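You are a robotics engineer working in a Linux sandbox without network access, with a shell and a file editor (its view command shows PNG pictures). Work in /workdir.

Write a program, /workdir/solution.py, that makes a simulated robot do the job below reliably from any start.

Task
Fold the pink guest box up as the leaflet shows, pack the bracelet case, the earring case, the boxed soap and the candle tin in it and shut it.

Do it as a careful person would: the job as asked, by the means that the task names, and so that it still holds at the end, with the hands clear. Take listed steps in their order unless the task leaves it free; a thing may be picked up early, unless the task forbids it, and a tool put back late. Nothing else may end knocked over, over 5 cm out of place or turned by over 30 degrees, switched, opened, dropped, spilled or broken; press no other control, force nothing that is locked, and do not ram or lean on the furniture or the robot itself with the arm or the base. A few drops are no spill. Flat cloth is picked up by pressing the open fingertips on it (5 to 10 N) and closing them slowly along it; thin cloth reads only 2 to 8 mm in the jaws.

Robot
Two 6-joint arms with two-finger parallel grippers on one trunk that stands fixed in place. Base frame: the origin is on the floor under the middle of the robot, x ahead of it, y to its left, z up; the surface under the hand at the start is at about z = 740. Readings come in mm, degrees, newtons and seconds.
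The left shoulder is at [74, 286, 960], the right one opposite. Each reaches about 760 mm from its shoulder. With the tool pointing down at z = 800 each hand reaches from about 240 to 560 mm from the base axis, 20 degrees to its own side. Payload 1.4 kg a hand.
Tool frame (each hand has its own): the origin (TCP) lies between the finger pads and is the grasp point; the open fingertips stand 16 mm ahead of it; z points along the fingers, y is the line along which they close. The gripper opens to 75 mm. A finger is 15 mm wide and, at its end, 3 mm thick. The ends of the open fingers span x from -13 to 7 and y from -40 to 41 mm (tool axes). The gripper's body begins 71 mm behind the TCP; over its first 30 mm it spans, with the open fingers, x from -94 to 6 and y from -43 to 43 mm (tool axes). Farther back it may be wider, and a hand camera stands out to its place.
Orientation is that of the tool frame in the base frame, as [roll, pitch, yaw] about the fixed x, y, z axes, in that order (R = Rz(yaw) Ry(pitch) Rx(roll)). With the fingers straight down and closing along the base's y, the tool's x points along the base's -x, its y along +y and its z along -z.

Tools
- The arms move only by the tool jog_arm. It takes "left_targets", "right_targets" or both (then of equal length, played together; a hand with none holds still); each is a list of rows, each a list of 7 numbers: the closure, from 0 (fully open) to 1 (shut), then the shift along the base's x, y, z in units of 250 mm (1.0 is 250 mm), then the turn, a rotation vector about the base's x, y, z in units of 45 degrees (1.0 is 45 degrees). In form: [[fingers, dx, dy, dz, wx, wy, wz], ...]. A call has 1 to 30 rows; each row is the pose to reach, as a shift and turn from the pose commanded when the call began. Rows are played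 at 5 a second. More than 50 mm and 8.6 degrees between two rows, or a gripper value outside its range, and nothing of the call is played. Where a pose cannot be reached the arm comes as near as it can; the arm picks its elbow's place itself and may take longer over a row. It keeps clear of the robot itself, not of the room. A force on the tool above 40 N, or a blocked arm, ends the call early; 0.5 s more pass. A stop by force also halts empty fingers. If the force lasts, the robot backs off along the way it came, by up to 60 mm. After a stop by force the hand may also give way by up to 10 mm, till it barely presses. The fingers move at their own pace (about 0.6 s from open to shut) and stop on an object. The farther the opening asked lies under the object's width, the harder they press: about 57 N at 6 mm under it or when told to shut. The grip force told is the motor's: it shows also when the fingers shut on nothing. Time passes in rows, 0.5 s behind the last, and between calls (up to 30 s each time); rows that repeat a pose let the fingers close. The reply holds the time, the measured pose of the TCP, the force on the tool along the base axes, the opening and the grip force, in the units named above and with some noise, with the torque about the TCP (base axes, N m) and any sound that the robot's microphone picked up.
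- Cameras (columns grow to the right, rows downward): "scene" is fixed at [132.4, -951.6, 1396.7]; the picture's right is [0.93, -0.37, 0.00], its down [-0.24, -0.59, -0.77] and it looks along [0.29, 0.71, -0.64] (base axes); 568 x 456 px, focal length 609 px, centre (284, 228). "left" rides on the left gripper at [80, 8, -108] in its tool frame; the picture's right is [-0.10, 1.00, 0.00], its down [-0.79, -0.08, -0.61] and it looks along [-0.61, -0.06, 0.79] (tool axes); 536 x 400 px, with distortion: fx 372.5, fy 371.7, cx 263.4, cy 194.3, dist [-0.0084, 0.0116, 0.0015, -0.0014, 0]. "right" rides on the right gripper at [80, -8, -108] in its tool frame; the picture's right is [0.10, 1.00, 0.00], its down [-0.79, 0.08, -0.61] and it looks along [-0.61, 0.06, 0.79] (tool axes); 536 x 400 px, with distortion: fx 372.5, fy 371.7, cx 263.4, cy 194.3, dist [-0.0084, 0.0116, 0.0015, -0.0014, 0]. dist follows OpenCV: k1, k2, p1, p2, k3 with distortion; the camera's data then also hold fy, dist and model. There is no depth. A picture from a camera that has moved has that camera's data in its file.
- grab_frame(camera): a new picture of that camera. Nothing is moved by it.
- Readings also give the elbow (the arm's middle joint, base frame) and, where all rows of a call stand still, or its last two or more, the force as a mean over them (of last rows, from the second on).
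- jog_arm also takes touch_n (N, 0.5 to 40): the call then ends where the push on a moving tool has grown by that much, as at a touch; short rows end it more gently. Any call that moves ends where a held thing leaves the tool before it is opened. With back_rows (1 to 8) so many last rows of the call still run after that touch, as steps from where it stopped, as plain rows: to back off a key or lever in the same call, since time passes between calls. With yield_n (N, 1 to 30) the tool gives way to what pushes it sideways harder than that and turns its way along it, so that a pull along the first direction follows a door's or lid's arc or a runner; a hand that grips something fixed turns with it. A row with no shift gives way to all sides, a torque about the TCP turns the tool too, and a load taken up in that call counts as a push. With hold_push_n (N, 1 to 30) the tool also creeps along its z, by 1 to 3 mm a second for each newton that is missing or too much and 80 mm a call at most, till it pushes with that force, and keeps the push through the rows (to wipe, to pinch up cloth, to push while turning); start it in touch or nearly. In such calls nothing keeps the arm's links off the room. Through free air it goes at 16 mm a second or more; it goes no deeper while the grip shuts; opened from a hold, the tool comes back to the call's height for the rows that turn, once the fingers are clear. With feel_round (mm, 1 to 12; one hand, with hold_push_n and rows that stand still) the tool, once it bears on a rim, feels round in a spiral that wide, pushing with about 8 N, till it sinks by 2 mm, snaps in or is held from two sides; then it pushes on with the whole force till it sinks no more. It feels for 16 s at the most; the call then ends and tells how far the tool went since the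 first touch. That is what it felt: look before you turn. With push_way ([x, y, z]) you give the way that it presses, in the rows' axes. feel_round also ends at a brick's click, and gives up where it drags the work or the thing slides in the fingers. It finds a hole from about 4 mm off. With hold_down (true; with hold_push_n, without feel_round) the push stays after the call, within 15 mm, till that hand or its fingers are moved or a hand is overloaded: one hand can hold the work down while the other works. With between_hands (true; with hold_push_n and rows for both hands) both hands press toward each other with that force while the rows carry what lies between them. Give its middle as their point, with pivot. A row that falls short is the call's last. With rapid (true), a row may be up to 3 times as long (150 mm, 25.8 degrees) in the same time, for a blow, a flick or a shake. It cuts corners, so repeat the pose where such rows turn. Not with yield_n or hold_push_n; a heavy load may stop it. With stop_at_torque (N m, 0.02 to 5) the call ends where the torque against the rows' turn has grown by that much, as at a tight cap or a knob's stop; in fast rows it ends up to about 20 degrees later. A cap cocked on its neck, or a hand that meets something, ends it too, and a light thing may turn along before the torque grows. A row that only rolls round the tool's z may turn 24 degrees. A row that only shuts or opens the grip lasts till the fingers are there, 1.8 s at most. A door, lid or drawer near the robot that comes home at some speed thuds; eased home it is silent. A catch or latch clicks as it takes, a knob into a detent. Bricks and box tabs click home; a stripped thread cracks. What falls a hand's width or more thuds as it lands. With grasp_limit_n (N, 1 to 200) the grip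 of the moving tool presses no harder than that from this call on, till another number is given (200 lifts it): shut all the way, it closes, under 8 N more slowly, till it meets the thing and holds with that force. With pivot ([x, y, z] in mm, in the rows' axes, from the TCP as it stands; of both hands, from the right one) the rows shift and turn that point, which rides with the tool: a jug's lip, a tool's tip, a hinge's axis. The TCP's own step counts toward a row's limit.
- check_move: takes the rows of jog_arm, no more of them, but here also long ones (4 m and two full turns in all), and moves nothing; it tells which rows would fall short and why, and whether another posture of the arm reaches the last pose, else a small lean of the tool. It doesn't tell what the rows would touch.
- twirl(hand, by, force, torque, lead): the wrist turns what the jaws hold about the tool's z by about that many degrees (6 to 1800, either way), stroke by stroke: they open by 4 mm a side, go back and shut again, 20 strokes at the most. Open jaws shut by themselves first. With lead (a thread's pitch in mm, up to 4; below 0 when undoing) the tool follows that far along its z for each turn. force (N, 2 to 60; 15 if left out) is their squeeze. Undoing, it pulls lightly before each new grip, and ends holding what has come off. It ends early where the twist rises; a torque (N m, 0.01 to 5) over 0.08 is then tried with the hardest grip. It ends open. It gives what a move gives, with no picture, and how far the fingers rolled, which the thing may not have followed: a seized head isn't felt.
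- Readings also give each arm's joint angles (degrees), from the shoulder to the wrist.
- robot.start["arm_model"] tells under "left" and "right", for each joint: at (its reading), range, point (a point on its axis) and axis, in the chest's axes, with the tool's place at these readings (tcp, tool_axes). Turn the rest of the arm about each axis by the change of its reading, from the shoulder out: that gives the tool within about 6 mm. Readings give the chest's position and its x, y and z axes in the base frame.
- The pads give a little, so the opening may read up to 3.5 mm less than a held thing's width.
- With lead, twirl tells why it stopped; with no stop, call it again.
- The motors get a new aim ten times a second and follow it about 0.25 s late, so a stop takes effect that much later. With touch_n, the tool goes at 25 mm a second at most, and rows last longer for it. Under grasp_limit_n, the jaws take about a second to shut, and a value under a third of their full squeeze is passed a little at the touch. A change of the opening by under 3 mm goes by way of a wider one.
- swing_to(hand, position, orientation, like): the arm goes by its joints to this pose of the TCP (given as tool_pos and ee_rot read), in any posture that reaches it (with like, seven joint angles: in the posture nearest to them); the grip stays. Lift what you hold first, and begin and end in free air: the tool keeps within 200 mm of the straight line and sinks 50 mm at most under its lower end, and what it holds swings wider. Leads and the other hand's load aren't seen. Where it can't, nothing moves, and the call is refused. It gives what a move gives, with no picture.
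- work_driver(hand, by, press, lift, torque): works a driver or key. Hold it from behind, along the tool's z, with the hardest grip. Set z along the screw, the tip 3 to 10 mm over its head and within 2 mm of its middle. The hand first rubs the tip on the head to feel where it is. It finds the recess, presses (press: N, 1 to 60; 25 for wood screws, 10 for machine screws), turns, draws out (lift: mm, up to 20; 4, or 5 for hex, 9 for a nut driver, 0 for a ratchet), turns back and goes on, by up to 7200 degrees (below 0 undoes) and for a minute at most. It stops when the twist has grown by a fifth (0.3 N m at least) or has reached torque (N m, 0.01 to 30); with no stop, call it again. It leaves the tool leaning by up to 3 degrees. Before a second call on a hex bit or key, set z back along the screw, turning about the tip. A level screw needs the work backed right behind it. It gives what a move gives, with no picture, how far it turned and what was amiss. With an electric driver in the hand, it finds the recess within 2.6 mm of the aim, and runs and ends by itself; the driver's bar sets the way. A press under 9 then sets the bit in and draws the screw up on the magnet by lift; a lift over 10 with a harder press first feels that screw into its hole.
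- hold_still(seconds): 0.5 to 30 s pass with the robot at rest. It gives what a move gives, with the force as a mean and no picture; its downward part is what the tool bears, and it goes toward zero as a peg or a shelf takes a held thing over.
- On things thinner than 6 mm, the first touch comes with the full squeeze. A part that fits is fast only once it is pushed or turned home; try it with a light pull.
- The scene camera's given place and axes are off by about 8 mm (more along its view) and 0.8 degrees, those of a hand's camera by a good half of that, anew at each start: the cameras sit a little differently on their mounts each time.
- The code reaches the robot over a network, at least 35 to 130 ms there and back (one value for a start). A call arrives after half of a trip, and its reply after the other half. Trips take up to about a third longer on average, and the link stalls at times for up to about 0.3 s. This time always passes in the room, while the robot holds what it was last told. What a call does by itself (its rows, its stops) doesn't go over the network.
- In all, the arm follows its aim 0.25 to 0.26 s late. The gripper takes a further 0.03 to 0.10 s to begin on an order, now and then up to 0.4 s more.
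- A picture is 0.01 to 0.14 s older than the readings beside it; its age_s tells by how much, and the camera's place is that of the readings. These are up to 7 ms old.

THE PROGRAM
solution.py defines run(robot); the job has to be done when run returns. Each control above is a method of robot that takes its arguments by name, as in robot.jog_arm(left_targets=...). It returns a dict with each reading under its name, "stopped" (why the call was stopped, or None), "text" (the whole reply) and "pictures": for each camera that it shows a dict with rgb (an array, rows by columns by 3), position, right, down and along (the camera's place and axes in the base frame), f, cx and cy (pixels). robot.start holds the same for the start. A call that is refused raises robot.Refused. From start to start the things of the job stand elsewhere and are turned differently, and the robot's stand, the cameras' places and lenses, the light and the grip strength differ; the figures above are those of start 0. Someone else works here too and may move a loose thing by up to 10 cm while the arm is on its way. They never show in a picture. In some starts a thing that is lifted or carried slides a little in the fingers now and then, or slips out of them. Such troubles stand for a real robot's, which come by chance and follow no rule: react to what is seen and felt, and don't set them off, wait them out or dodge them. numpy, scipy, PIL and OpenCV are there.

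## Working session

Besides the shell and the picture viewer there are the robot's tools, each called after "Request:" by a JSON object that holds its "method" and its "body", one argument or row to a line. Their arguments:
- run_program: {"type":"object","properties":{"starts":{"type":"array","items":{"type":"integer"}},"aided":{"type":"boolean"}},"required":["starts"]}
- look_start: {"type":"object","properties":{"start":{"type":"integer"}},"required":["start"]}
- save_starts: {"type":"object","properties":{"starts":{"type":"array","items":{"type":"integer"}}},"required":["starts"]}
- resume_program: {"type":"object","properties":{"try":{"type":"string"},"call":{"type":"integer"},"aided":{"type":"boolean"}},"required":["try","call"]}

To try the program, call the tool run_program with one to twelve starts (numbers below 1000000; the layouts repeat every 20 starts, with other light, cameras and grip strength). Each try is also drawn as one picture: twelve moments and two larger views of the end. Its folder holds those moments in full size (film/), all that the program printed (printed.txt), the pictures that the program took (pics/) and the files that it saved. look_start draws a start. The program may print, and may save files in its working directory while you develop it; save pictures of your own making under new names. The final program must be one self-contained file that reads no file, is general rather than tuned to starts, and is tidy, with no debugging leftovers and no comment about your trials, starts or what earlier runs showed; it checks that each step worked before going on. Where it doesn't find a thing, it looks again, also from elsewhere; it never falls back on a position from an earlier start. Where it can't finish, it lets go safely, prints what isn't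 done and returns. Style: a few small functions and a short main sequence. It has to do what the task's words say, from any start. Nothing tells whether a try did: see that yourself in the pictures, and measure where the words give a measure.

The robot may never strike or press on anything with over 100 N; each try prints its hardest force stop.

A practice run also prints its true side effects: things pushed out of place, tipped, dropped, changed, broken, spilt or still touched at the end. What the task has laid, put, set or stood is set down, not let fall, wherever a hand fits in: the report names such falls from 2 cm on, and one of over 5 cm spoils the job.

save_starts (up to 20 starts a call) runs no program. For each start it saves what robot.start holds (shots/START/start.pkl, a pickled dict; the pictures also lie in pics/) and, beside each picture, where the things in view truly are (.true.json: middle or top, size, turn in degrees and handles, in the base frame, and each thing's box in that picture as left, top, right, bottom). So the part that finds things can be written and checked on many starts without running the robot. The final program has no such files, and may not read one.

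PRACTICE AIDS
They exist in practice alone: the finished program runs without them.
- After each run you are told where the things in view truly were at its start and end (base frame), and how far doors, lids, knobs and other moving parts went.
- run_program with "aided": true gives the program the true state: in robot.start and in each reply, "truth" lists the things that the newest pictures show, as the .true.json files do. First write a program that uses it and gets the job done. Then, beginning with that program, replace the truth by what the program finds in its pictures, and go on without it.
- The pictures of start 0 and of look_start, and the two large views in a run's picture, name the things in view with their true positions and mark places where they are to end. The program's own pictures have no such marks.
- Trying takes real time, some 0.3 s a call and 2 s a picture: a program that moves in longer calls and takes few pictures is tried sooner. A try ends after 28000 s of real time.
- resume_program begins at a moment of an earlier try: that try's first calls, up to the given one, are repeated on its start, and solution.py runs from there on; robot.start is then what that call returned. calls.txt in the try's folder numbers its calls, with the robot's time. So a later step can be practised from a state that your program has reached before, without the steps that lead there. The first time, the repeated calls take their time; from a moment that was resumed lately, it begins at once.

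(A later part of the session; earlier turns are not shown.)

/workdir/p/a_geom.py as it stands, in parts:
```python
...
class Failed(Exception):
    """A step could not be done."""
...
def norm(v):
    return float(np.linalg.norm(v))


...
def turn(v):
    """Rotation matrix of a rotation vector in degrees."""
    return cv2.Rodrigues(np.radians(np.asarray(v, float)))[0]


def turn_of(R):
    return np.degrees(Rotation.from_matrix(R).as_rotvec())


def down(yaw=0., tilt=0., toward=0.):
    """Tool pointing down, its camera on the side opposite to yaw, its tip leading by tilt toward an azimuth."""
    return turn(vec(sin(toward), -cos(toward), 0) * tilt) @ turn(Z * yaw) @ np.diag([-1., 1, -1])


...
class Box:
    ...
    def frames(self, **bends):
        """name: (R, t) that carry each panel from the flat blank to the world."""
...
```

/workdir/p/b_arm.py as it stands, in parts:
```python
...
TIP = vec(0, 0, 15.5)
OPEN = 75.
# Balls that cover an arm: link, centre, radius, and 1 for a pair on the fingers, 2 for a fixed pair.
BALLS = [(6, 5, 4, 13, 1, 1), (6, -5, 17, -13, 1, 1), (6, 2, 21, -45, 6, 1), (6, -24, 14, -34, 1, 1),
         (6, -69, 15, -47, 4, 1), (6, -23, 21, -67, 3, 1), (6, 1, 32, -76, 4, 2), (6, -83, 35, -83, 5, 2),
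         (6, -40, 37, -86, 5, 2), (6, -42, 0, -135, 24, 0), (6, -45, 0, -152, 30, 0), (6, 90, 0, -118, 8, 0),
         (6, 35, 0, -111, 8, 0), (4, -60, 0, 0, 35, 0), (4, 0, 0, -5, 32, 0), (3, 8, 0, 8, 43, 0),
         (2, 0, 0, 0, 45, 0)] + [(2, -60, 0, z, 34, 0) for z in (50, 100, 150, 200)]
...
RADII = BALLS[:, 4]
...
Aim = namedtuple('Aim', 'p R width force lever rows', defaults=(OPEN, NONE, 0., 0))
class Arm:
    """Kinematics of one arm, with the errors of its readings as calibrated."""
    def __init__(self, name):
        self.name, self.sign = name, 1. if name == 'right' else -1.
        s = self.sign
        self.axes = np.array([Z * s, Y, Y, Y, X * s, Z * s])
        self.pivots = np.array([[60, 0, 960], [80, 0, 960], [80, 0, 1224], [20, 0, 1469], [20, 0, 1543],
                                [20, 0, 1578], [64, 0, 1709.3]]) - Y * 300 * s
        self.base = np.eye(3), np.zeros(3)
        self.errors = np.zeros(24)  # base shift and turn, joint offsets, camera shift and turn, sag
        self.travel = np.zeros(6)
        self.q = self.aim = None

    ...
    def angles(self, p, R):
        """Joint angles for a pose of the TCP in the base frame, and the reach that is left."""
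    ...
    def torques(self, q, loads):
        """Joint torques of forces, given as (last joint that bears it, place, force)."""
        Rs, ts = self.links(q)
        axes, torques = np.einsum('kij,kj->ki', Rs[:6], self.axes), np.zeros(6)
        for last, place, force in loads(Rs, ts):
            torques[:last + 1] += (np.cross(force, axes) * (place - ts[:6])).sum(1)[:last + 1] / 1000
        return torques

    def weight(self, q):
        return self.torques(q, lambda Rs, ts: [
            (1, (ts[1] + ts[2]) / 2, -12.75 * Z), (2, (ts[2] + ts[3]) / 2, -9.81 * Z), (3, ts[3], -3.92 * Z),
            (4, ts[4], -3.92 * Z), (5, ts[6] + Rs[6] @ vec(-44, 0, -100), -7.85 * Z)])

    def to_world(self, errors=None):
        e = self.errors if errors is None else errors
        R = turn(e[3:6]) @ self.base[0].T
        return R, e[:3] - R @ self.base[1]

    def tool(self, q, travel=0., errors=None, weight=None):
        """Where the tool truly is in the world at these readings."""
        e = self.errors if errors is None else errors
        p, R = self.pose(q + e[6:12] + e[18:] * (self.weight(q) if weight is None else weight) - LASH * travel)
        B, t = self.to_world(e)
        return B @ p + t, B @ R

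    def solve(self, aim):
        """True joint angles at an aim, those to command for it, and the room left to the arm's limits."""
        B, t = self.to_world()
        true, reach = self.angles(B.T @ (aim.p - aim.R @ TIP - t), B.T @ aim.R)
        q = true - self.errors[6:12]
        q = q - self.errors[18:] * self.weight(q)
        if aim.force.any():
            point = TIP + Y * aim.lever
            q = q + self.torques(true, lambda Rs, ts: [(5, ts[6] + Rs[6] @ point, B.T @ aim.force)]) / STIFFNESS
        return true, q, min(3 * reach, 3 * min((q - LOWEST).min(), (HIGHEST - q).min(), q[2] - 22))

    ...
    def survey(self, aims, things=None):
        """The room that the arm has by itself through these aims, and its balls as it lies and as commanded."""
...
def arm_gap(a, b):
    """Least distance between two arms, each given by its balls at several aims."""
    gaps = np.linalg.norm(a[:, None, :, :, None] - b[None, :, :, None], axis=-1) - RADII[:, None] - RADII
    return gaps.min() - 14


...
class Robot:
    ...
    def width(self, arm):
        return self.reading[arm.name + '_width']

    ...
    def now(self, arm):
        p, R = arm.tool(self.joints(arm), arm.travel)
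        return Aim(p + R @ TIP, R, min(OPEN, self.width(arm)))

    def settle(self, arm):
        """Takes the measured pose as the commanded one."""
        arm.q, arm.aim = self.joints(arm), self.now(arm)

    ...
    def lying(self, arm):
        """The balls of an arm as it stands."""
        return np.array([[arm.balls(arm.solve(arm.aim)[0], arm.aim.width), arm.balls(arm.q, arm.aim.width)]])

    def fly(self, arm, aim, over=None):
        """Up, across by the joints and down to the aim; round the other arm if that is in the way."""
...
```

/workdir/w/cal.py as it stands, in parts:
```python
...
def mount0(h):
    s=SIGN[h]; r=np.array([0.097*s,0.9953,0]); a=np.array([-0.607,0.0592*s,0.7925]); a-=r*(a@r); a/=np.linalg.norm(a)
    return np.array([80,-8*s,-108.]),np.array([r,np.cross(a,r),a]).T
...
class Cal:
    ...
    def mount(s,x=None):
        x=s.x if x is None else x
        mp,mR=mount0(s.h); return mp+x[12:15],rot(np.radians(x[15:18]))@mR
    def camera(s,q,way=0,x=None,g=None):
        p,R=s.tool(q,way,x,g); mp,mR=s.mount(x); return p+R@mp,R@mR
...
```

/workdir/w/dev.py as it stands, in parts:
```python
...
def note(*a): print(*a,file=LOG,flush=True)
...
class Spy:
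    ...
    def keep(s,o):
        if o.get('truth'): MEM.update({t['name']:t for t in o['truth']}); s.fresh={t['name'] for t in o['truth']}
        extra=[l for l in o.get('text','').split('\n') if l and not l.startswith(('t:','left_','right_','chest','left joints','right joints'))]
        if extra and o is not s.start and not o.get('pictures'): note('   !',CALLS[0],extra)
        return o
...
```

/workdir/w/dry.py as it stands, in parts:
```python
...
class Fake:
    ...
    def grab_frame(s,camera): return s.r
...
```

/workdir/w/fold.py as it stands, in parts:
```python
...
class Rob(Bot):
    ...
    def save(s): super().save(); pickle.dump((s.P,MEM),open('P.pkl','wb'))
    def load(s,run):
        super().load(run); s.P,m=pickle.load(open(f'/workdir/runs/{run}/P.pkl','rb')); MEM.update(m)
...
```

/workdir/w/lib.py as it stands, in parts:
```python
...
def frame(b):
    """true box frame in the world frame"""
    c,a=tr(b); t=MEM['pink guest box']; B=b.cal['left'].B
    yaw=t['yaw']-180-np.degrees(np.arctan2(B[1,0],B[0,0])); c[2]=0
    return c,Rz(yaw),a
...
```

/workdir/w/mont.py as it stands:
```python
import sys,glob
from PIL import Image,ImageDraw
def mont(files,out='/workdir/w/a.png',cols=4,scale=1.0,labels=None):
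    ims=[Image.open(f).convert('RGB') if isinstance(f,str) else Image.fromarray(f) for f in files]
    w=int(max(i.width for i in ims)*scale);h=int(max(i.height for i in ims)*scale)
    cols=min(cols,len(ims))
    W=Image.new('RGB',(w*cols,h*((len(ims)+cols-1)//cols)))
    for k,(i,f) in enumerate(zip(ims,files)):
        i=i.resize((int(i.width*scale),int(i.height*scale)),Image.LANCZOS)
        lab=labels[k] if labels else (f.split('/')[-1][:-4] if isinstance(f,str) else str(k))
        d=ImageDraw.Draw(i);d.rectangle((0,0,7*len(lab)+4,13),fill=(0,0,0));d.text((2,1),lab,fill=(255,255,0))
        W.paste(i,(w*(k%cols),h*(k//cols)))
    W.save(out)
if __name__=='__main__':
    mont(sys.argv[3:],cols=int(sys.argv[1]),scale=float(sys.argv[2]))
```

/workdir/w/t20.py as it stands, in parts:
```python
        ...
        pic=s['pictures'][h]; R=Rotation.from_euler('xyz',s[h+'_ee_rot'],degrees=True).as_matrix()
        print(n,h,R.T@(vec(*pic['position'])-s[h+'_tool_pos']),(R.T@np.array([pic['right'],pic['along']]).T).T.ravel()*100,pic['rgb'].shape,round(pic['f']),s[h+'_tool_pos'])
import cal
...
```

```bash
cd /workdir; cat > p/c_see.py <<'E'
# ---------------------------------------------------------------- pictures

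def fit(misses, prior, spread, start=None, rounds=3):
    """Robust least squares with a prior; the misses come in units of their noise.  Gives values and covariance."""
    x = prior if start is None else start
    for _ in range(rounds):
        r = misses(x)
        J = np.array([misses(x + step) - r for step in np.diag(spread) / 1000]).T * 1000
        trust = 1 / (1 + (r / max(2, 2.5 * np.median(abs(r)))) ** 2)
        covariance = np.linalg.inv(J.T @ (J * trust[:, None]) + np.eye(len(x)))
        x = x - spread * (covariance @ (J.T @ (trust * r) + (x - prior) / spread))
    return x, covariance * np.outer(spread, spread)


def camera_pose(picture):
    u, _, v = np.linalg.svd(np.array([picture[axis] for axis in ('right', 'down', 'along')], float).T)
    return vec(*picture['position']), u @ v


def hand_hulls(width):
    """Corners of the two fingers and of the gripper's body in the tool frame, with a margin."""
    fingers = [[(x, s * (width / 2 + y), z) for xs, ys, z in (((-8, 9), (-3, 5), 18), ((-90, 9), (-3, 38), -71))
                for x in xs for y in ys] for s in (1, -1)]
    return [np.array(hull, float) for hull in fingers + [list(product((-94, 6), (-90, 90), (-66, -100)))]]


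class View:
    """A picture and the pose of its camera in the world."""

    def __init__(self, picture, p, R):
        self.p, self.R, self.picture = p, R, picture
        self.rgb = cv2.GaussianBlur(picture['rgb'].astype(np.float32), (0, 0), .8)
        red, green, blue = np.log(self.rgb + 10).transpose(2, 0, 1)
        self.pink = red - green + np.minimum(blue - green, 0)
        self.free = np.ones(red.shape, np.float32)

    def project(self, points, p=None, R=None):
        x, y, z = ((points - (self.p if p is None else p)) @ (self.R if R is None else R)).T
        x, y, picture = x / np.maximum(z, 5), y / np.maximum(z, 5), self.picture
        k1, k2, p1, p2 = picture.get('dist', [0] * 4)[:4]
        r = np.minimum(x * x + y * y, 2)
        k = 1 + k1 * r + k2 * r * r + 2 * (p1 * y + p2 * x)
        return np.array([picture['f'] * (x * k + p2 * r) + picture['cx'],
                         picture.get('fy', picture['f']) * (y * k + p1 * r) + picture['cy']]).T

    def hide(self, hull):
        if ((hull - self.p) @ self.R[:, 2]).min() > 5:
            cv2.fillConvexPoly(self.free, cv2.convexHull(self.project(hull).astype(np.int32)), 0)

    def read(self, image, pixels):
        """Values at some pixels; NaN where nothing is seen."""
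        grid = pixels.reshape(len(pixels), -1, 2).astype(np.float32)
        values, free = (cv2.remap(layer, grid, None, cv2.INTER_LINEAR) for layer in (image, self.free))
        values[free < .99] = np.nan
        return values.reshape(pixels.shape[:-1] + image.shape[2:])

    def across(self, points, alongs, outs):
        """Pixels of points on edges, and the directions in the picture along and across these edges."""
        pixels = self.project(points)
        along = self.project(points + alongs) - pixels
        along /= np.linalg.norm(along, axis=1, keepdims=True) + 1e-9
        normal = along[:, ::-1] * (1, -1)
        return pixels, along, normal * np.sign(((self.project(points + outs) - pixels) * normal).sum(1, keepdims=True))

    def drops(self, edges, reach):
        """How steeply the pink ends at steps across each edge."""
        pixels, along, normal = self.across(*edges)
        steps = np.arange(-reach - 3, reach + 3.1, .5)
        line = pixels[:, None] + normal[:, None] * steps[:, None]
        pink = sum(self.read(self.pink, line + along[:, None] * shift) for shift in (-2, 0, 2)) / 3
        return pixels, normal, steps[5:-5], -ndimage.gaussian_filter1d(pink, 1.6, order=1, truncate=3)[:, 5:-5] / .03

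    def find_edges(self, edges, reach):
        """Which edges are seen within reach of where they are expected, their pixels and their normals."""
        pixels, normal, steps, drop = self.drops(edges, reach)
        peak = np.nan_to_num(np.minimum(drop, 1 + drop / 5) * np.exp(-(steps / reach / 1.3) ** 2))[:, 1:-1].argmax(1) + 1
        before, top, after = (drop[np.arange(len(peak)), peak + k] for k in (-1, 0, 1))
        offset = steps[peak] + np.clip((before - after) / np.minimum(before + after - 2 * top, -1e-6) / 4, -1.5, 1.5)
        found = (top > .6) & np.isfinite(offset)
        return found, (pixels + normal * offset[:, None])[found], normal[found]


# ---------------------------------------------------------------- seeing the box

def blank_map():
    """The number of the panel at each mm of the flat blank, counted from 1."""
    numbers = np.zeros((800, 800), np.uint8)
    for number, (_, _, _, outline) in enumerate(PANELS.values(), 1):
        cv2.fillPoly(numbers, [np.round(outline[:, 1::-1] + 400).astype(np.int32)], number)
    return numbers


def blank_edges():
    """Points along the outlines of the flat panels: panel, place, directions along and out, and whether it is cut."""
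    rows = []
    for number, (_, _, _, outline) in enumerate(PANELS.values()):
        for a, b in zip(outline, np.roll(outline, -1, 0)):
            along = (b - a) / norm(b - a)
            for point in np.linspace(a + 3 * along, b - 3 * along, int(norm(b - a) / 5) * (norm(b - a) > 9)):
                x, y, _ = np.round(point + 2.4 * np.cross(along, Z) + 400).astype(int)
                rows.append((number, point, along, np.cross(along, Z), BLANK[x, y] == 0))
    return [np.array(column) for column in zip(*rows)]


BLANK = blank_map()
EDGES = blank_edges()


def depth(Rs, ts, eye, points):
    """Where the sight lines to some points first meet a panel, as shares of their lengths."""
    start = np.einsum('kij,ki->kj', Rs, eye - ts)[:, None]
    ways = (points - eye) @ Rs
    shares = (-CARD / 2 - start[..., 2]) / (ways[..., 2] + 1e-9)
    x, y = np.clip(start[..., :2] + ways[..., :2] * shares[..., None] + 400.5, 0, 799).astype(int).transpose(2, 0, 1)
    return np.where((BLANK[x, y] == np.arange(1, len(Rs) + 1)[:, None]) & (shares > 0), shares, np.inf).min(0)


def stacked(box):
    return [np.array(column) for column in zip(*list(box.frames().values())[1:])]


def box_edges(box, eye, names=PANELS):
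    """The edges where pink ends as seen from a place: their panels and flat places, and how they lie in the world."""
    Rs, ts = stacked(box)
    panel, flat, along, out, cut = (column[np.isin(EDGES[0], [list(PANELS).index(n) for n in names])] for column in EDGES)
    below = ((eye - ts) * Rs[:, :, 2]).sum(1)[panel] < -CARD / 2
    flat = flat - np.outer(below, Z) * CARD
    point, along, out, back = (np.einsum('kij,kj->ki', Rs[panel], v) for v in (flat, along, out, np.outer(2 * below - 1, Z)))
    point = point + ts[panel]
    shown = depth(Rs, ts, eye, point) > 1 - 8 / np.linalg.norm(point - eye, axis=1)
    beside = np.cross(along, point - eye)
    beside *= np.sign((beside * (out + .2 * back)).sum(1, keepdims=True)) / np.linalg.norm(beside, axis=1, keepdims=True)
    bare = np.isinf(depth(Rs, ts, eye, point + 2.4 * beside)) & np.isinf(depth(Rs, ts, eye, point + 7 * beside))
    keep = shown & (bare | cut & ((out * (eye - point)).sum(1) > .4 * np.linalg.norm(point - eye, axis=1)))
    return panel[keep], flat[keep], (point[keep], along[keep], beside[keep])


def search_blank(views, box, reach, turns):
    """Slides and turns the flat blank to where it best covers the pink in the pictures."""
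    steps = np.arange(-reach - 400, reach + 400, 4.)
    grid = np.stack([*np.meshgrid(steps, steps, indexing='ij'), np.zeros((len(steps),) * 2)], -1) + box.at
    votes = sum(np.nan_to_num(np.clip((view.read(view.pink, view.project(grid.reshape(-1, 3)).reshape(len(steps), -1, 2))
                                       - .17) * 12, -1, 1)) for view in views)
    best = (-np.inf,)
    for yaw in box.yaw + turns:
        shape = ndimage.rotate(BLANK[::4, ::4] > 0, yaw, reshape=False, order=0)
        pattern = 2. * shape - ndimage.binary_dilation(shape, iterations=9)
        scores = cv2.matchTemplate(votes.astype(np.float32), pattern.astype(np.float32), cv2.TM_CCORR)
        best = max(best, (scores.max() / shape.sum(), yaw, np.unravel_index(scores.argmax(), scores.shape)))
    return best[0], box.at + vec(*best[2], 0) * 4 - (X + Y) * reach, best[1]


def place_camera(view, box, reaches):
    """Corrects a camera's pose by the edges of the flat blank; gives its covariance, or None if they do not fit."""
    p, R, x = view.p, view.R, np.zeros(6)
    for reach in reaches:
        edges = box_edges(box, view.p)[2]
        found, pixels, normals = view.find_edges(edges, reach)
        if found.sum() < 50:
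            return None

        def misses(x):
            return ((view.project(edges[0][found], p + x[:3], turn(x[3:]) @ R) - pixels) * normals).sum(1) / max(.3, reach / 16)

        x, covariance = fit(misses, np.zeros(6), vec(30, 30, 30, 4, 4, 4), x)
        view.p, view.R = p + x[:3], turn(x[3:]) @ R
    expected = np.isfinite(view.read(view.pink, view.project(edges[0]))).sum()
    note('   camera', x, expected, (abs(misses(x)) < 4).sum(), np.median(abs(misses(x))).round(2))
    return covariance * 12 if (abs(misses(x)) < 4).sum() > .6 * expected else None


def take(robot, arm):
    """A picture of a hand's camera, with what the hands hide left out."""
    picture = robot.link.grab_frame(camera=arm.name)['pictures'][arm.name]
    p, R = camera_pose(picture)
    R = R @ arm.mount[1].T
    q = arm.angles(p - R @ arm.mount[0], R)[0]
    view = View(picture, *arm.camera(q, arm.travel))
    view.q = q
    p, R = arm.tool(q, arm.travel)
    for hull in hand_hulls(robot.width(arm)):
        view.hide(hull @ R.T + p)
    other = robot.other(arm)
    B, t = other.to_world()
    for centre, radius in zip(robot.lying(other)[0, 0] @ B.T + t, RADII + 14):
        view.hide(centre + radius * np.array([(cos(a), sin(a), 0) for a in range(0, 360, 45)]) @ view.R.T)
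    record(robot, arm, view)
    return view


def viewpoint(arm, target, yaw, tilt, toward, distance):
    """The aim at which a hand's camera has a target in the middle of its free view."""
    R = down(yaw, tilt, toward)
    return Aim(target - R @ (arm.mount[0] + vec(-sin(25), 0, cos(25)) * distance - TIP), R, 0.)


def find_blank(robot):
    """Makes the flat blank the world frame."""
    arms = sorted((robot.left, robot.right), key=lambda arm: -arm.sign * arm.aim.p[1])
    for ahead, aside in ((300, 190), (360, 110), (280, 330)):
        for arm in arms:
            robot.fly(arm, Aim(vec(ahead, -aside * arm.sign, 215), down(15 * arm.sign), 0.), 0)
        views = [take(robot, arm) for arm in arms]
        picture = robot.link.grab_frame(camera='scene')['pictures']['scene']
        p, R = camera_pose(picture)
        views.append(View(picture, p - BOARD * Z, R))
        views[-1].free[views[-1].rgb.max(2) < 105] = 0
        robot.box.at = vec(400, 0, 0)
        score, at, yaw = search_blank(views, robot.box, 400, np.arange(-40, 41, 2.))
        note('blank', score, at, yaw)
        if score > .5:
            robot.box.at = np.zeros(3)
            for arm in arms:
                arm.base = turn(Z * yaw), at + BOARD * Z
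                robot.settle(arm)
            return
    raise Failed('the blank was not found')


def calibrate(robot, arm):
    """Finds the errors of an arm's readings from pictures of the flat blank."""
    dice, aims, sights = np.random.default_rng(1), [], []
    for yaw in np.linspace(-95, 95, 12) * arm.sign:
        for _ in range(300):
            target = vec(dice.uniform(-110, 110), dice.uniform(-150, 150) - 60 - 70 * arm.sign, 0)
            aim = viewpoint(arm, target, yaw + dice.uniform(-30, 30), dice.uniform(0, 38), dice.uniform(0, 360),
                            dice.uniform(250, 360))
            room, balls = arm.survey([aim])
            if aim.p[2] > 75 and room > 20 and arm_gap(balls, robot.lying(robot.other(arm))) > 30:
                aims.append(aim)
                break

    def misses(errors):
        poses = [arm.camera(q, travel, errors, weight) for q, travel, weight, *_ in sights]
        return np.concatenate([scale @ np.r_[p - at, turn_of(R @ axes.T)] for (p, R), (*_, at, axes, scale) in zip(poses, sights)])

    for aim in aims:
        robot.fly(arm, aim, 0)
        view = take(robot, arm)
        if len(sights) < 3:
            _, at, yaw = search_blank([view], robot.box, 80, np.arange(-8, 9, 2.))
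            view.p, view.R = turn(-Z * yaw) @ (view.p - at), turn(-Z * yaw) @ view.R
        covariance = place_camera(view, robot.box, (30, 30, 20, 12, 8, 5, 3, 3))
        if covariance is not None:
            scale = np.linalg.cholesky(np.linalg.inv(covariance + np.diag([.35 ** 2] * 3 + [.09 ** 2] * 3))).T
            sights.append((view.q, arm.travel, arm.weight(view.q), view.p, view.R, scale))
            arm.errors, _ = fit(misses, USUAL_ERRORS, ERROR_SPREAD, arm.errors, 4)
    if len(sights) < 6:
        raise Failed(f'the {arm.name} camera does not see the blank well')
    note(arm.name, len(sights), np.array2string(arm.errors, precision=2), np.sqrt((misses(arm.errors).reshape(-1, 6) ** 2).mean(1)))
    arm.aim = robot.now(arm)


E
python3 - <<'E'
import re
s=open('/workdir/p/b_arm.py').read()
s=s.replace("""OPEN = 75.
""","""OPEN = 75.
BOARD = 752.  # about how high the blank lies
# Errors of an arm's readings: base shift and turn, joint offsets, camera shift and turn, sag per N m.
USUAL_ERRORS = np.r_[np.zeros(18), 0, .03, .03, .4, .65, 0]
ERROR_SPREAD = vec(25, 25, 8, 1.2, 1.2, 4, .5, 2, 2, 3, 3, 3, 5, 5, 5, .45, .45, .45, .001, .05, .1, .3, .2, .001)
""")
s=s.replace("""        self.base = np.eye(3), np.zeros(3)
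        self.errors = np.zeros(24)  # base shift and turn, joint offsets, camera shift and turn, sag
""","""        self.mount = vec(80, -8 * s, -108), turn(-Z * 5.57 * s) @ turn(-Y * 37.58) @ turn(Z * 90)
        self.base = np.eye(3), BOARD * Z
        self.errors = USUAL_ERRORS
""")
s=s.replace("""    def solve(self, aim):""","""    def camera(self, q, travel, errors=None, weight=None):
        e = self.errors if errors is None else errors
        p, R = self.tool(q, travel, e, weight)
        return p + R @ (self.mount[0] + e[12:15]), R @ turn(e[15:18]) @ self.mount[1]

    def solve(self, aim):""")
open('/workdir/p/b_arm.py','w').write(s)
s=open('/workdir/w/dev.py').read()
s+='''
def record(robot,arm,view): pass
'''
open('/workdir/w/dev.py','w').write(s)
E
cat > w/t21.py <<'E'
import sys,pickle,glob,json,time; sys.path.insert(0,'/workdir/w')
from dev import *
import dev,cal
from mont import mont
np.set_printoptions(precision=3)
for h in ('left','right'): print(Arm(h).mount[1]-cal.mount0(h)[1])
np.set_printoptions(precision=1)
C=pickle.load(open('w/C.pkl','rb')); ims=[]
dev.note=lambda *a:None
for run in ['003_start17','003_start6']:
  L=pickle.load(open(f'runs/{run}/log.pkl','rb'))
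  for h in ('left','right'):
    c=C[run,h]; arm=Arm(h); arm.base=c.B,c.c; box=Box(); D=[]
    for k,e in enumerate([e for e in L if e['cam']==h]):
        pic=e['pic']; p,R=camera_pose(pic); R=R@arm.mount[1].T; q=arm.angles(p-R@arm.mount[0],R)[0]
        v=View(pic,*arm.camera(q,0)); p,R=arm.tool(q,0)
        for hull in hand_hulls(e['state'][h+'_width']): v.hide(hull@R.T+p)
        t=time.time()
        sc,at,yaw=search_blank([v],box,80,np.arange(-8,9,2.)); v.p,v.R=turn(-Z*yaw)@(v.p-at),turn(-Z*yaw)@v.R
        cov=place_camera(v,box,(30,30,20,12,8,5,3,3)); o=c.obs[k]
        D.append(np.r_[v.p-o[3],10*turn_of(v.R@o[4].T)])
        if cov is None or k<2: print(run,h,k,round(sc,2),at,yaw,D[-1],cov is not None and np.sqrt(np.diag(cov))*[1,1,1,10,10,10],time.time()-t)
        if k%7==0 or cov is None:
            im=(pic['rgb']*(.5+.5*v.free[...,None])).astype(np.uint8)
            for u in v.project(box_edges(box,v.p)[2][0]): cv2.circle(im,tuple(int(round(x)) for x in u),1,(0,255,0),-1)
            ims.append(im)
    print(np.mean(D,0),np.std(D,0))
mont(ims[:16],cols=4,scale=.85)
E
python3 w/t21.py
```

```text
[[-0.  0.  0.]
 [-0. -0. -0.]
 [ 0.  0.  0.]]
[[ 0.  0.  0.]
 [-0.  0.  0.]
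 [ 0.  0.  0.]]
003_start17 left 0 0.49 [0. 0. 0.] 0.0 [-0.9 -1.8 -0.3  1.7 -1.8 -0.9] [1.  0.6 0.6 1.2 1.8 0.5] 0.16896343231201172
003_start17 left 1 0.54 [ -8. -12.   0.] 2.0 [-0.4  2.4 -1.2 -2.4 -0.7 -2.4] [1.9 4.2 1.5 4.3 3.8 3.7] 0.1407923698425293
003_start17 left 14 0.53 [ 8. -8.  0.] 0.0 [-8.9  6.1 -6.8 -2.9 -1.3  4.6] False 0.07354974746704102
003_start17 left 21 0.41 [4. 0. 0.] 0.0 [-3.5 -1.4 -5.2 -6.9 -1.8  6.6] False 0.0630638599395752
[-0.9 -0.8 -1.2  0.6 -0.8  0.7] [3.6 2.1 2.2 2.2 5.2 2. ]
003_start17 right 0 0.5 [ 8. 20.  0.] -2.0 [ 0.7 -1.7 -0.4  1.6  1.1  1.6] [1.6 1.5 1.3 1.9 2.4 1.9] 0.17903757095336914
003_start17 right 1 0.49 [16.  8.  0.] -2.0 [ 1.9 -0.1 -0.2  0.6  2.9  0.1] [2.1 1.1 1.  2.  3.6 1. ] 0.15545988082885742
003_start17 right 8 0.31 [ -4. -40.   0.] 2.0 [-10.7  33.4  -1.7  25.1  -9.  -25. ] False 0.07552814483642578
003_start17 right 15 0.64 [-12.  28.   0.] 0.0 [  3.6 -34.2  -4.9  33.7   8.1   3.1] False 0.09778094291687012
003_start17 right 17 0.37 [ 0. 28.  0.] -4.0 [ -2.8 -32.2   8.7  28.    3.5  43.2] False 0.09689545631408691
[ 0.4 -1.6 -0.2  4.2  1.3  0.9] [ 2.9 12.2  2.3 10.   3.2 10.7]
003_start6 left 0 0.6 [ -8. -24.   0.] 2.0 [ 0.7 -1.5 -0.7  1.2  1.   0.4] [1.7 2.1 1.  2.1 2.6 0.9] 0.19067049026489258
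003_start6 left 1 0.65 [ -8. -20.   0.] 4.0 [-0.  -2.2 -0.5  1.6 -0.2  0.1] [1.2 1.3 0.7 1.5 1.8 0.9] 0.15831446647644043
003_start6 left 10 0.76 [-32. -68.   0.] 8.0 [ 111.7    5.5   30.9   29.9   45.3 -100.8] False 0.21789169311523438
003_start6 left 11 0.44 [-4.  0.  0.] 2.0 [  6.4  19.8  -8.1 -37.   14.2  13.1] False 0.08514738082885742
003_start6 left 18 0.3 [-24.   0.   0.] 8.0 [ 32.9  17.7 -13.3 -39.5  23.1 -64.6] False 0.08250713348388672
[ 7.2  1.3  0.8 -1.4  4.6 -6.6] [24.1  6.   7.7 13.2 12.1 24.8]
003_start6 right 0 0.48 [ 0. -8.  0.] -2.0 [ 1.6 -0.3 -0.2  0.9  2.5  0.3] [2.  1.  0.9 1.9 3.5 1. ] 0.15166401863098145
003_start6 right 1 0.86 [12.  0.  0.] -6.0 [ 1.4 -0.8  1.3  0.8  2.9  0.3] [0.5 1.  1.  0.6 1.4 1.2] 0.15199804306030273
003_start6 right 6 0.33 [-8.  0.  0.] -6.0 [ 12.2 -10.4  -5.8   9.3   5.   32.2] False 0.06707262992858887
003_start6 right 9 0.61 [12.  8.  0.] -4.0 [ -0.3 -24.1   1.6  23.8   1.4  13.9] False 0.06895017623901367
003_start6 right 11 0.33 [-16.   0.   0.] -6.0 [ 14.8 -11.6   7.2   7.   28.1  36.2] False 0.06307148933410645
[ 2.2 -1.6  0.1  1.6  3.1  3.6] [ 3.7  6.   2.2  5.5  5.7 10.2]
```

View /workdir/w/a.png

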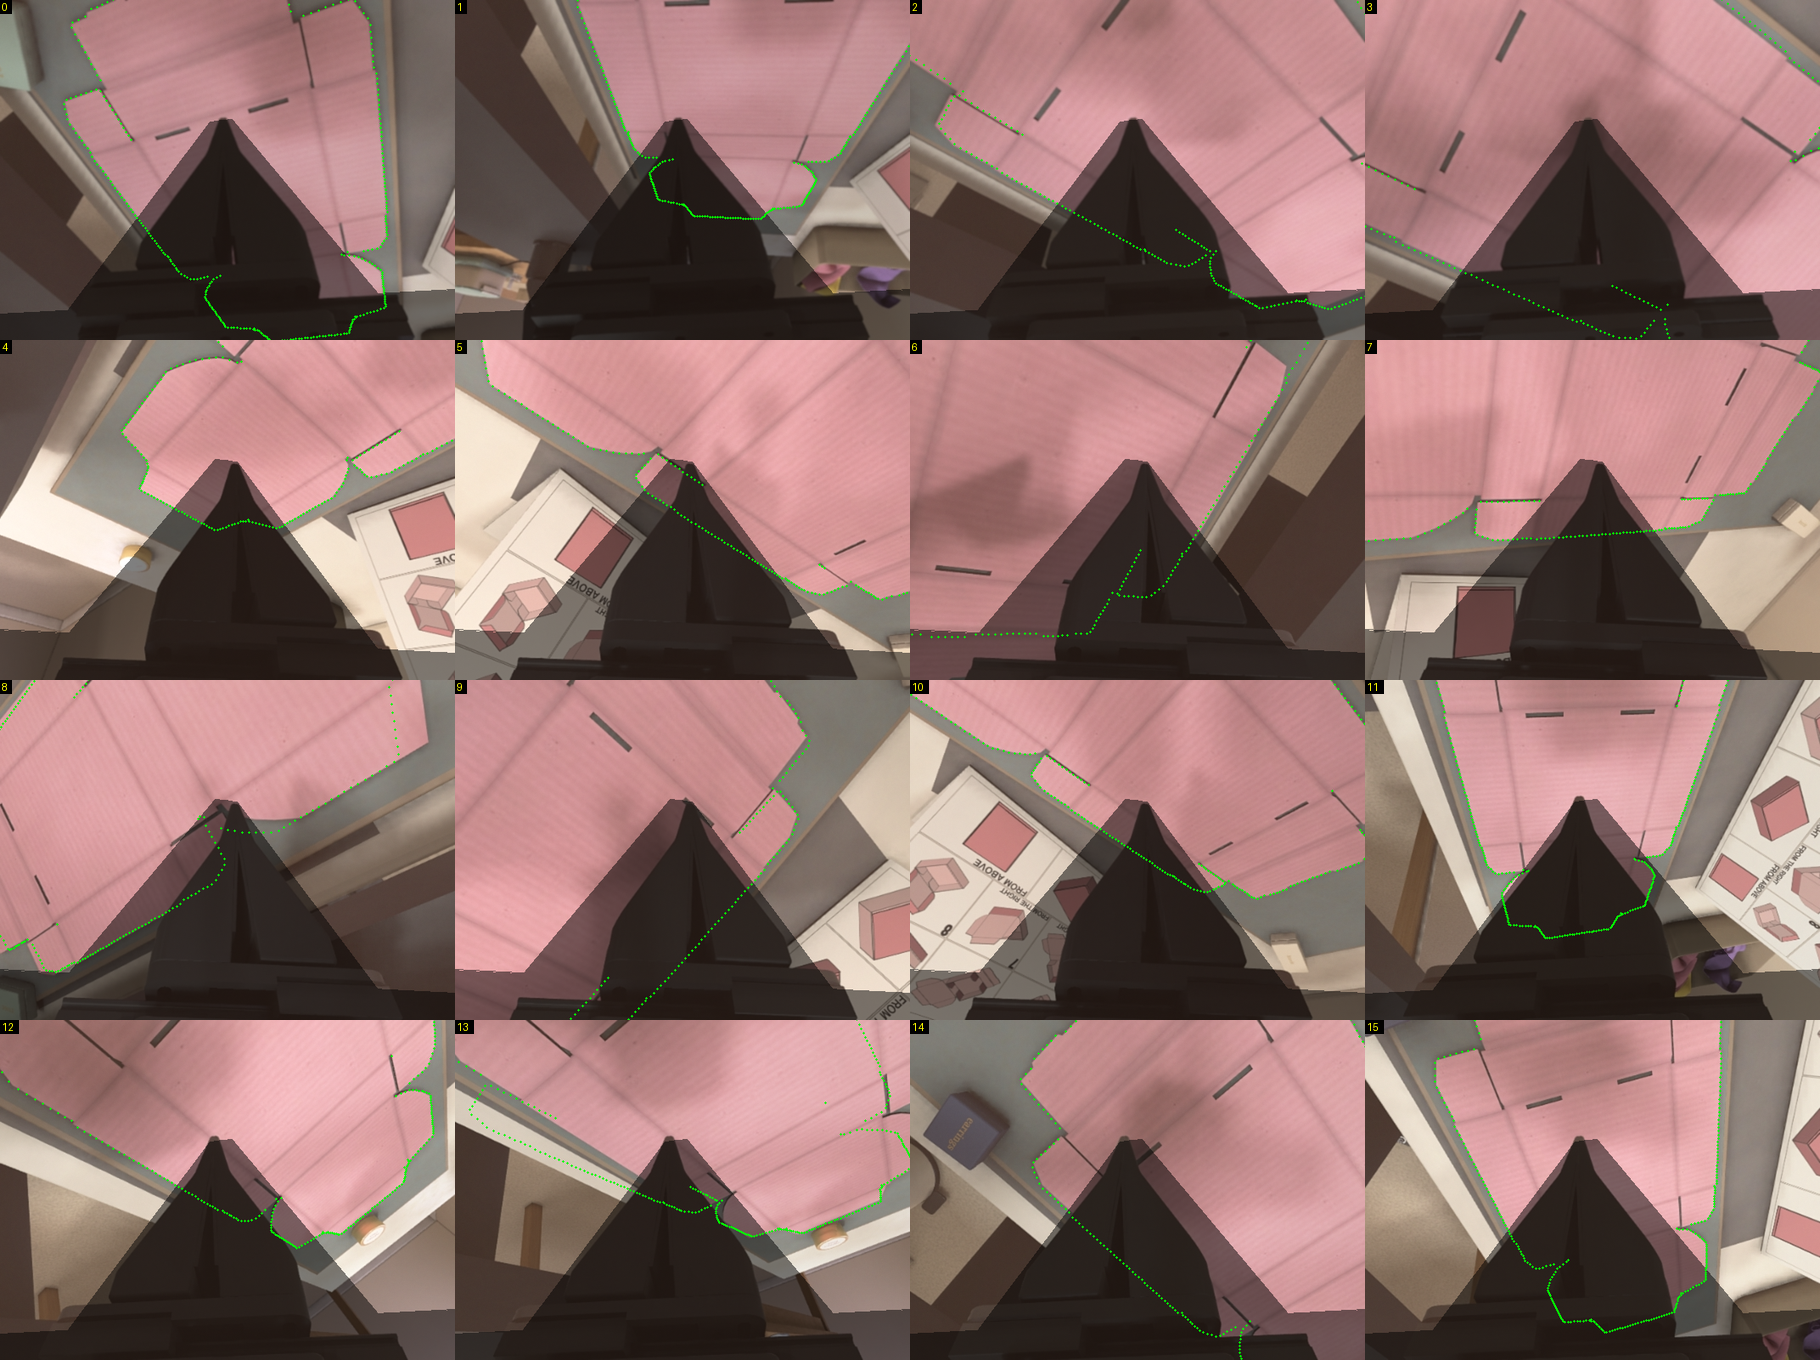

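```bash
cd /workdir; cat > w/t22.py <<'E'
import sys,pickle,glob,json,time; sys.path.insert(0,'/workdir/w')
from dev import *
import dev,cal
C=pickle.load(open('w/C.pkl','rb'))
S=5; xs=np.arange(0,150*S)/S; ys=np.arange(-375*S,215*S)/S
G=np.stack([*np.meshgrid(xs,ys,indexing='ij'),np.zeros((len(xs),len(ys)))],-1); acc=np.zeros(G.shape[:2]); n=acc.copy()
for run in ['003_start17','003_start6']:
  L=pickle.load(open(f'runs/{run}/log.pkl','rb'))
  for h in ('left','right'):
    c=C[run,h]; arm=Arm(h); arm.base=c.B,c.c; arm.errors=c.x
    for k,e in enumerate([e for e in L if e['cam']==h]):
        o=c.obs[k]; v=View(e['pic'],o[3],o[4]); p,R=arm.tool(o[0],0)
        for hull in hand_hulls(0): v.hide(hull@R.T+p)
        for m in (1,-1):
            P=G[::1]*[m,1,1]; a=v.read(v.pink,v.project(P.reshape(-1,3)).reshape(*G.shape[:2],2)); w=np.isfinite(a)*(200/np.linalg.norm(P-v.p,axis=2))**4
            acc+=np.nan_to_num(a)*w; n+=w
A=acc/np.maximum(n,1e-9); np.save('/tmp/A.npy',A)
E_=EDGES
for k,(name,(_,_,_,o)) in enumerate(PANELS.items()):
    if 'near' in name: continue
    for a,b in zip(o,np.roll(o,-1,0)):
        if a[0]<0 and b[0]<0: continue
        al=(b-a)/norm(b-a); out=np.cross(al,Z); r=[]
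        for t in (.15,.5,.85):
            s=np.arange(-4,4,.1); P=a+(b-a)*t+s[:,None]*out; pr=ndimage.map_coordinates(A,[abs(P[:,0])*S,(P[:,1]+375)*S],order=1); d=-ndimage.gaussian_filter1d(pr,4,order=1)
            r.append(s[d.argmax()] if d.max()>.003 else np.nan)
        print(name,a[:2],b[:2],np.array(r))
s=np.arange(75,95,.1); d=ndimage.gaussian_filter1d(ndimage.map_coordinates(A,[s*0+47*S,(s+375)*S],order=1),4,order=1); print('slot y',s[d.argmin()],s[d.argmax()])
s=np.arange(15,75,.1); d=ndimage.gaussian_filter1d(ndimage.map_coordinates(A,[s*S,s*0+(85+375)*S],order=1),4,order=1); print('slot x',s[d.argmin()],s[d.argmax()])
im=cv2.cvtColor(np.clip(A*500,0,255).astype(np.uint8),cv2.COLOR_GRAY2BGR)
for _,_,_,o in PANELS.values(): cv2.polylines(im,[np.int32(np.round((o[:,1::-1]+[375,0])*S))],True,(0,0,255),1)
cv2.imwrite('w/a.png',np.vstack([im[:,:1475],im[:,1475:]]))
E
python3 w/t22.py
```

```text
floor [ 86.5 -91.6] [86.5 91.6] [nan nan nan]
floor [86.5 91.6] [-86.5  91.6] [nan nan nan]
floor [-86.5 -91.6] [ 86.5 -91.6] [nan nan nan]
front [86.5 91.6] [ 86.5 144.6] [nan nan nan]
front [ 86.5 144.6] [-86.5 144.6] [nan nan nan]
front [-86.5  91.6] [86.5 91.6] [3.2 nan 3.2]
ridge [ 84.  144.6] [ 84.  151.3] [nan 0.6 0.5]
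ridge [ 84.  151.3] [-84.  151.3] [nan nan nan]
ridge [-84.  144.6] [ 84.  144.6] [nan nan nan]
inner [ 84.  151.3] [ 81.  202.4] [0.6 0.6 0.7]
inner [ 81.  202.4] [ 63.  202.4] [0.4 0.4 0.8]
inner [ 63.  202.4] [ 61.  205.4] [2.2 1.9 1.3]
inner [ 61.  205.4] [ 31.  205.4] [0.4 0.5 0.4]
inner [ 31.  205.4] [ 29.  202.4] [-0.4  0.   0.5]
inner [ 29.  202.4] [-29.  202.4] [0.6 0.6 0.6]
inner [-84.  151.3] [ 84.  151.3] [nan nan nan]
back [  86.5 -144.8] [ 86.5 -91.6] [1.  0.9 0.8]
back [ 86.5 -91.6] [-86.5 -91.6] [nan nan nan]
back [ -86.5 -144.8] [  86.5 -144.8] [nan nan nan]
lid [  82.2 -318. ] [  82.2 -144.8] [nan nan nan]
lid [  82.2 -144.8] [ -82.2 -144.8] [nan nan nan]
lid [ -82.2 -318. ] [  82.2 -318. ] [nan nan nan]
flap [  66.  -364.2] [  78. -318.] [0.7 0.7 0.7]
flap [  78. -318.] [ -78. -318.] [nan nan nan]
flap [ -66.  -364.2] [  66.  -364.2] [0.8 0.6 0.8]
far side [ 86.5 -88. ] [139.9 -88. ] [nan nan nan]
far side [139.9 -88. ] [139.9  88. ] [0.5 0.5 0.5]
far side [139.9  88. ] [86.5 88. ] [nan nan nan]
far side [86.5 88. ] [ 86.5 -88. ] [nan nan nan]
far wing [  82.2 -149.5] [  82.2 -312.5] [nan nan nan]
far wing [  82.2 -312.5] [ 127.8 -294.4] [0.7 0.4 0.3]
far wing [ 127.8 -294.4] [ 127.8 -198. ] [0.6 0.5 0.5]
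far wing [ 127.8 -198. ] [ 115.5 -176.4] [-0.3  0.1  0.2]
far wing [ 115.5 -176.4] [  99.8 -157.4] [0.5 1.  0.7]
far wing [  99.8 -157.4] [  82.2 -149.5] [0.7 1.5 0.4]
far front ear [89.5 88. ] [138.  88.] [nan nan nan]
far front ear [138.  88.] [138. 128.] [0.3 0.4 0.4]
far front ear [138. 128.] [128.  148.2] [0.5 0.5 0.4]
far front ear [128.  148.2] [ 89.5 148.2] [0.7 0.6 0.6]
far front ear [ 89.5 148.2] [89.5 88. ] [nan nan nan]
far back ear [  89.5 -148.2] [ 128.  -148.2] [0.5 0.5 0.4]
far back ear [ 128.  -148.2] [ 138. -128.] [0.5 0.5 0.5]
far back ear [ 138. -128.] [138. -88.] [0.7 0.7 0.6]
far back ear [138. -88.] [ 89.5 -88. ] [nan nan nan]
far back ear [ 89.5 -88. ] [  89.5 -148.2] [ 0.   0.  -0.1]
slot y 83.99999999999949 87.3999999999993
slot x 30.199999999999946 64.99999999999983
```

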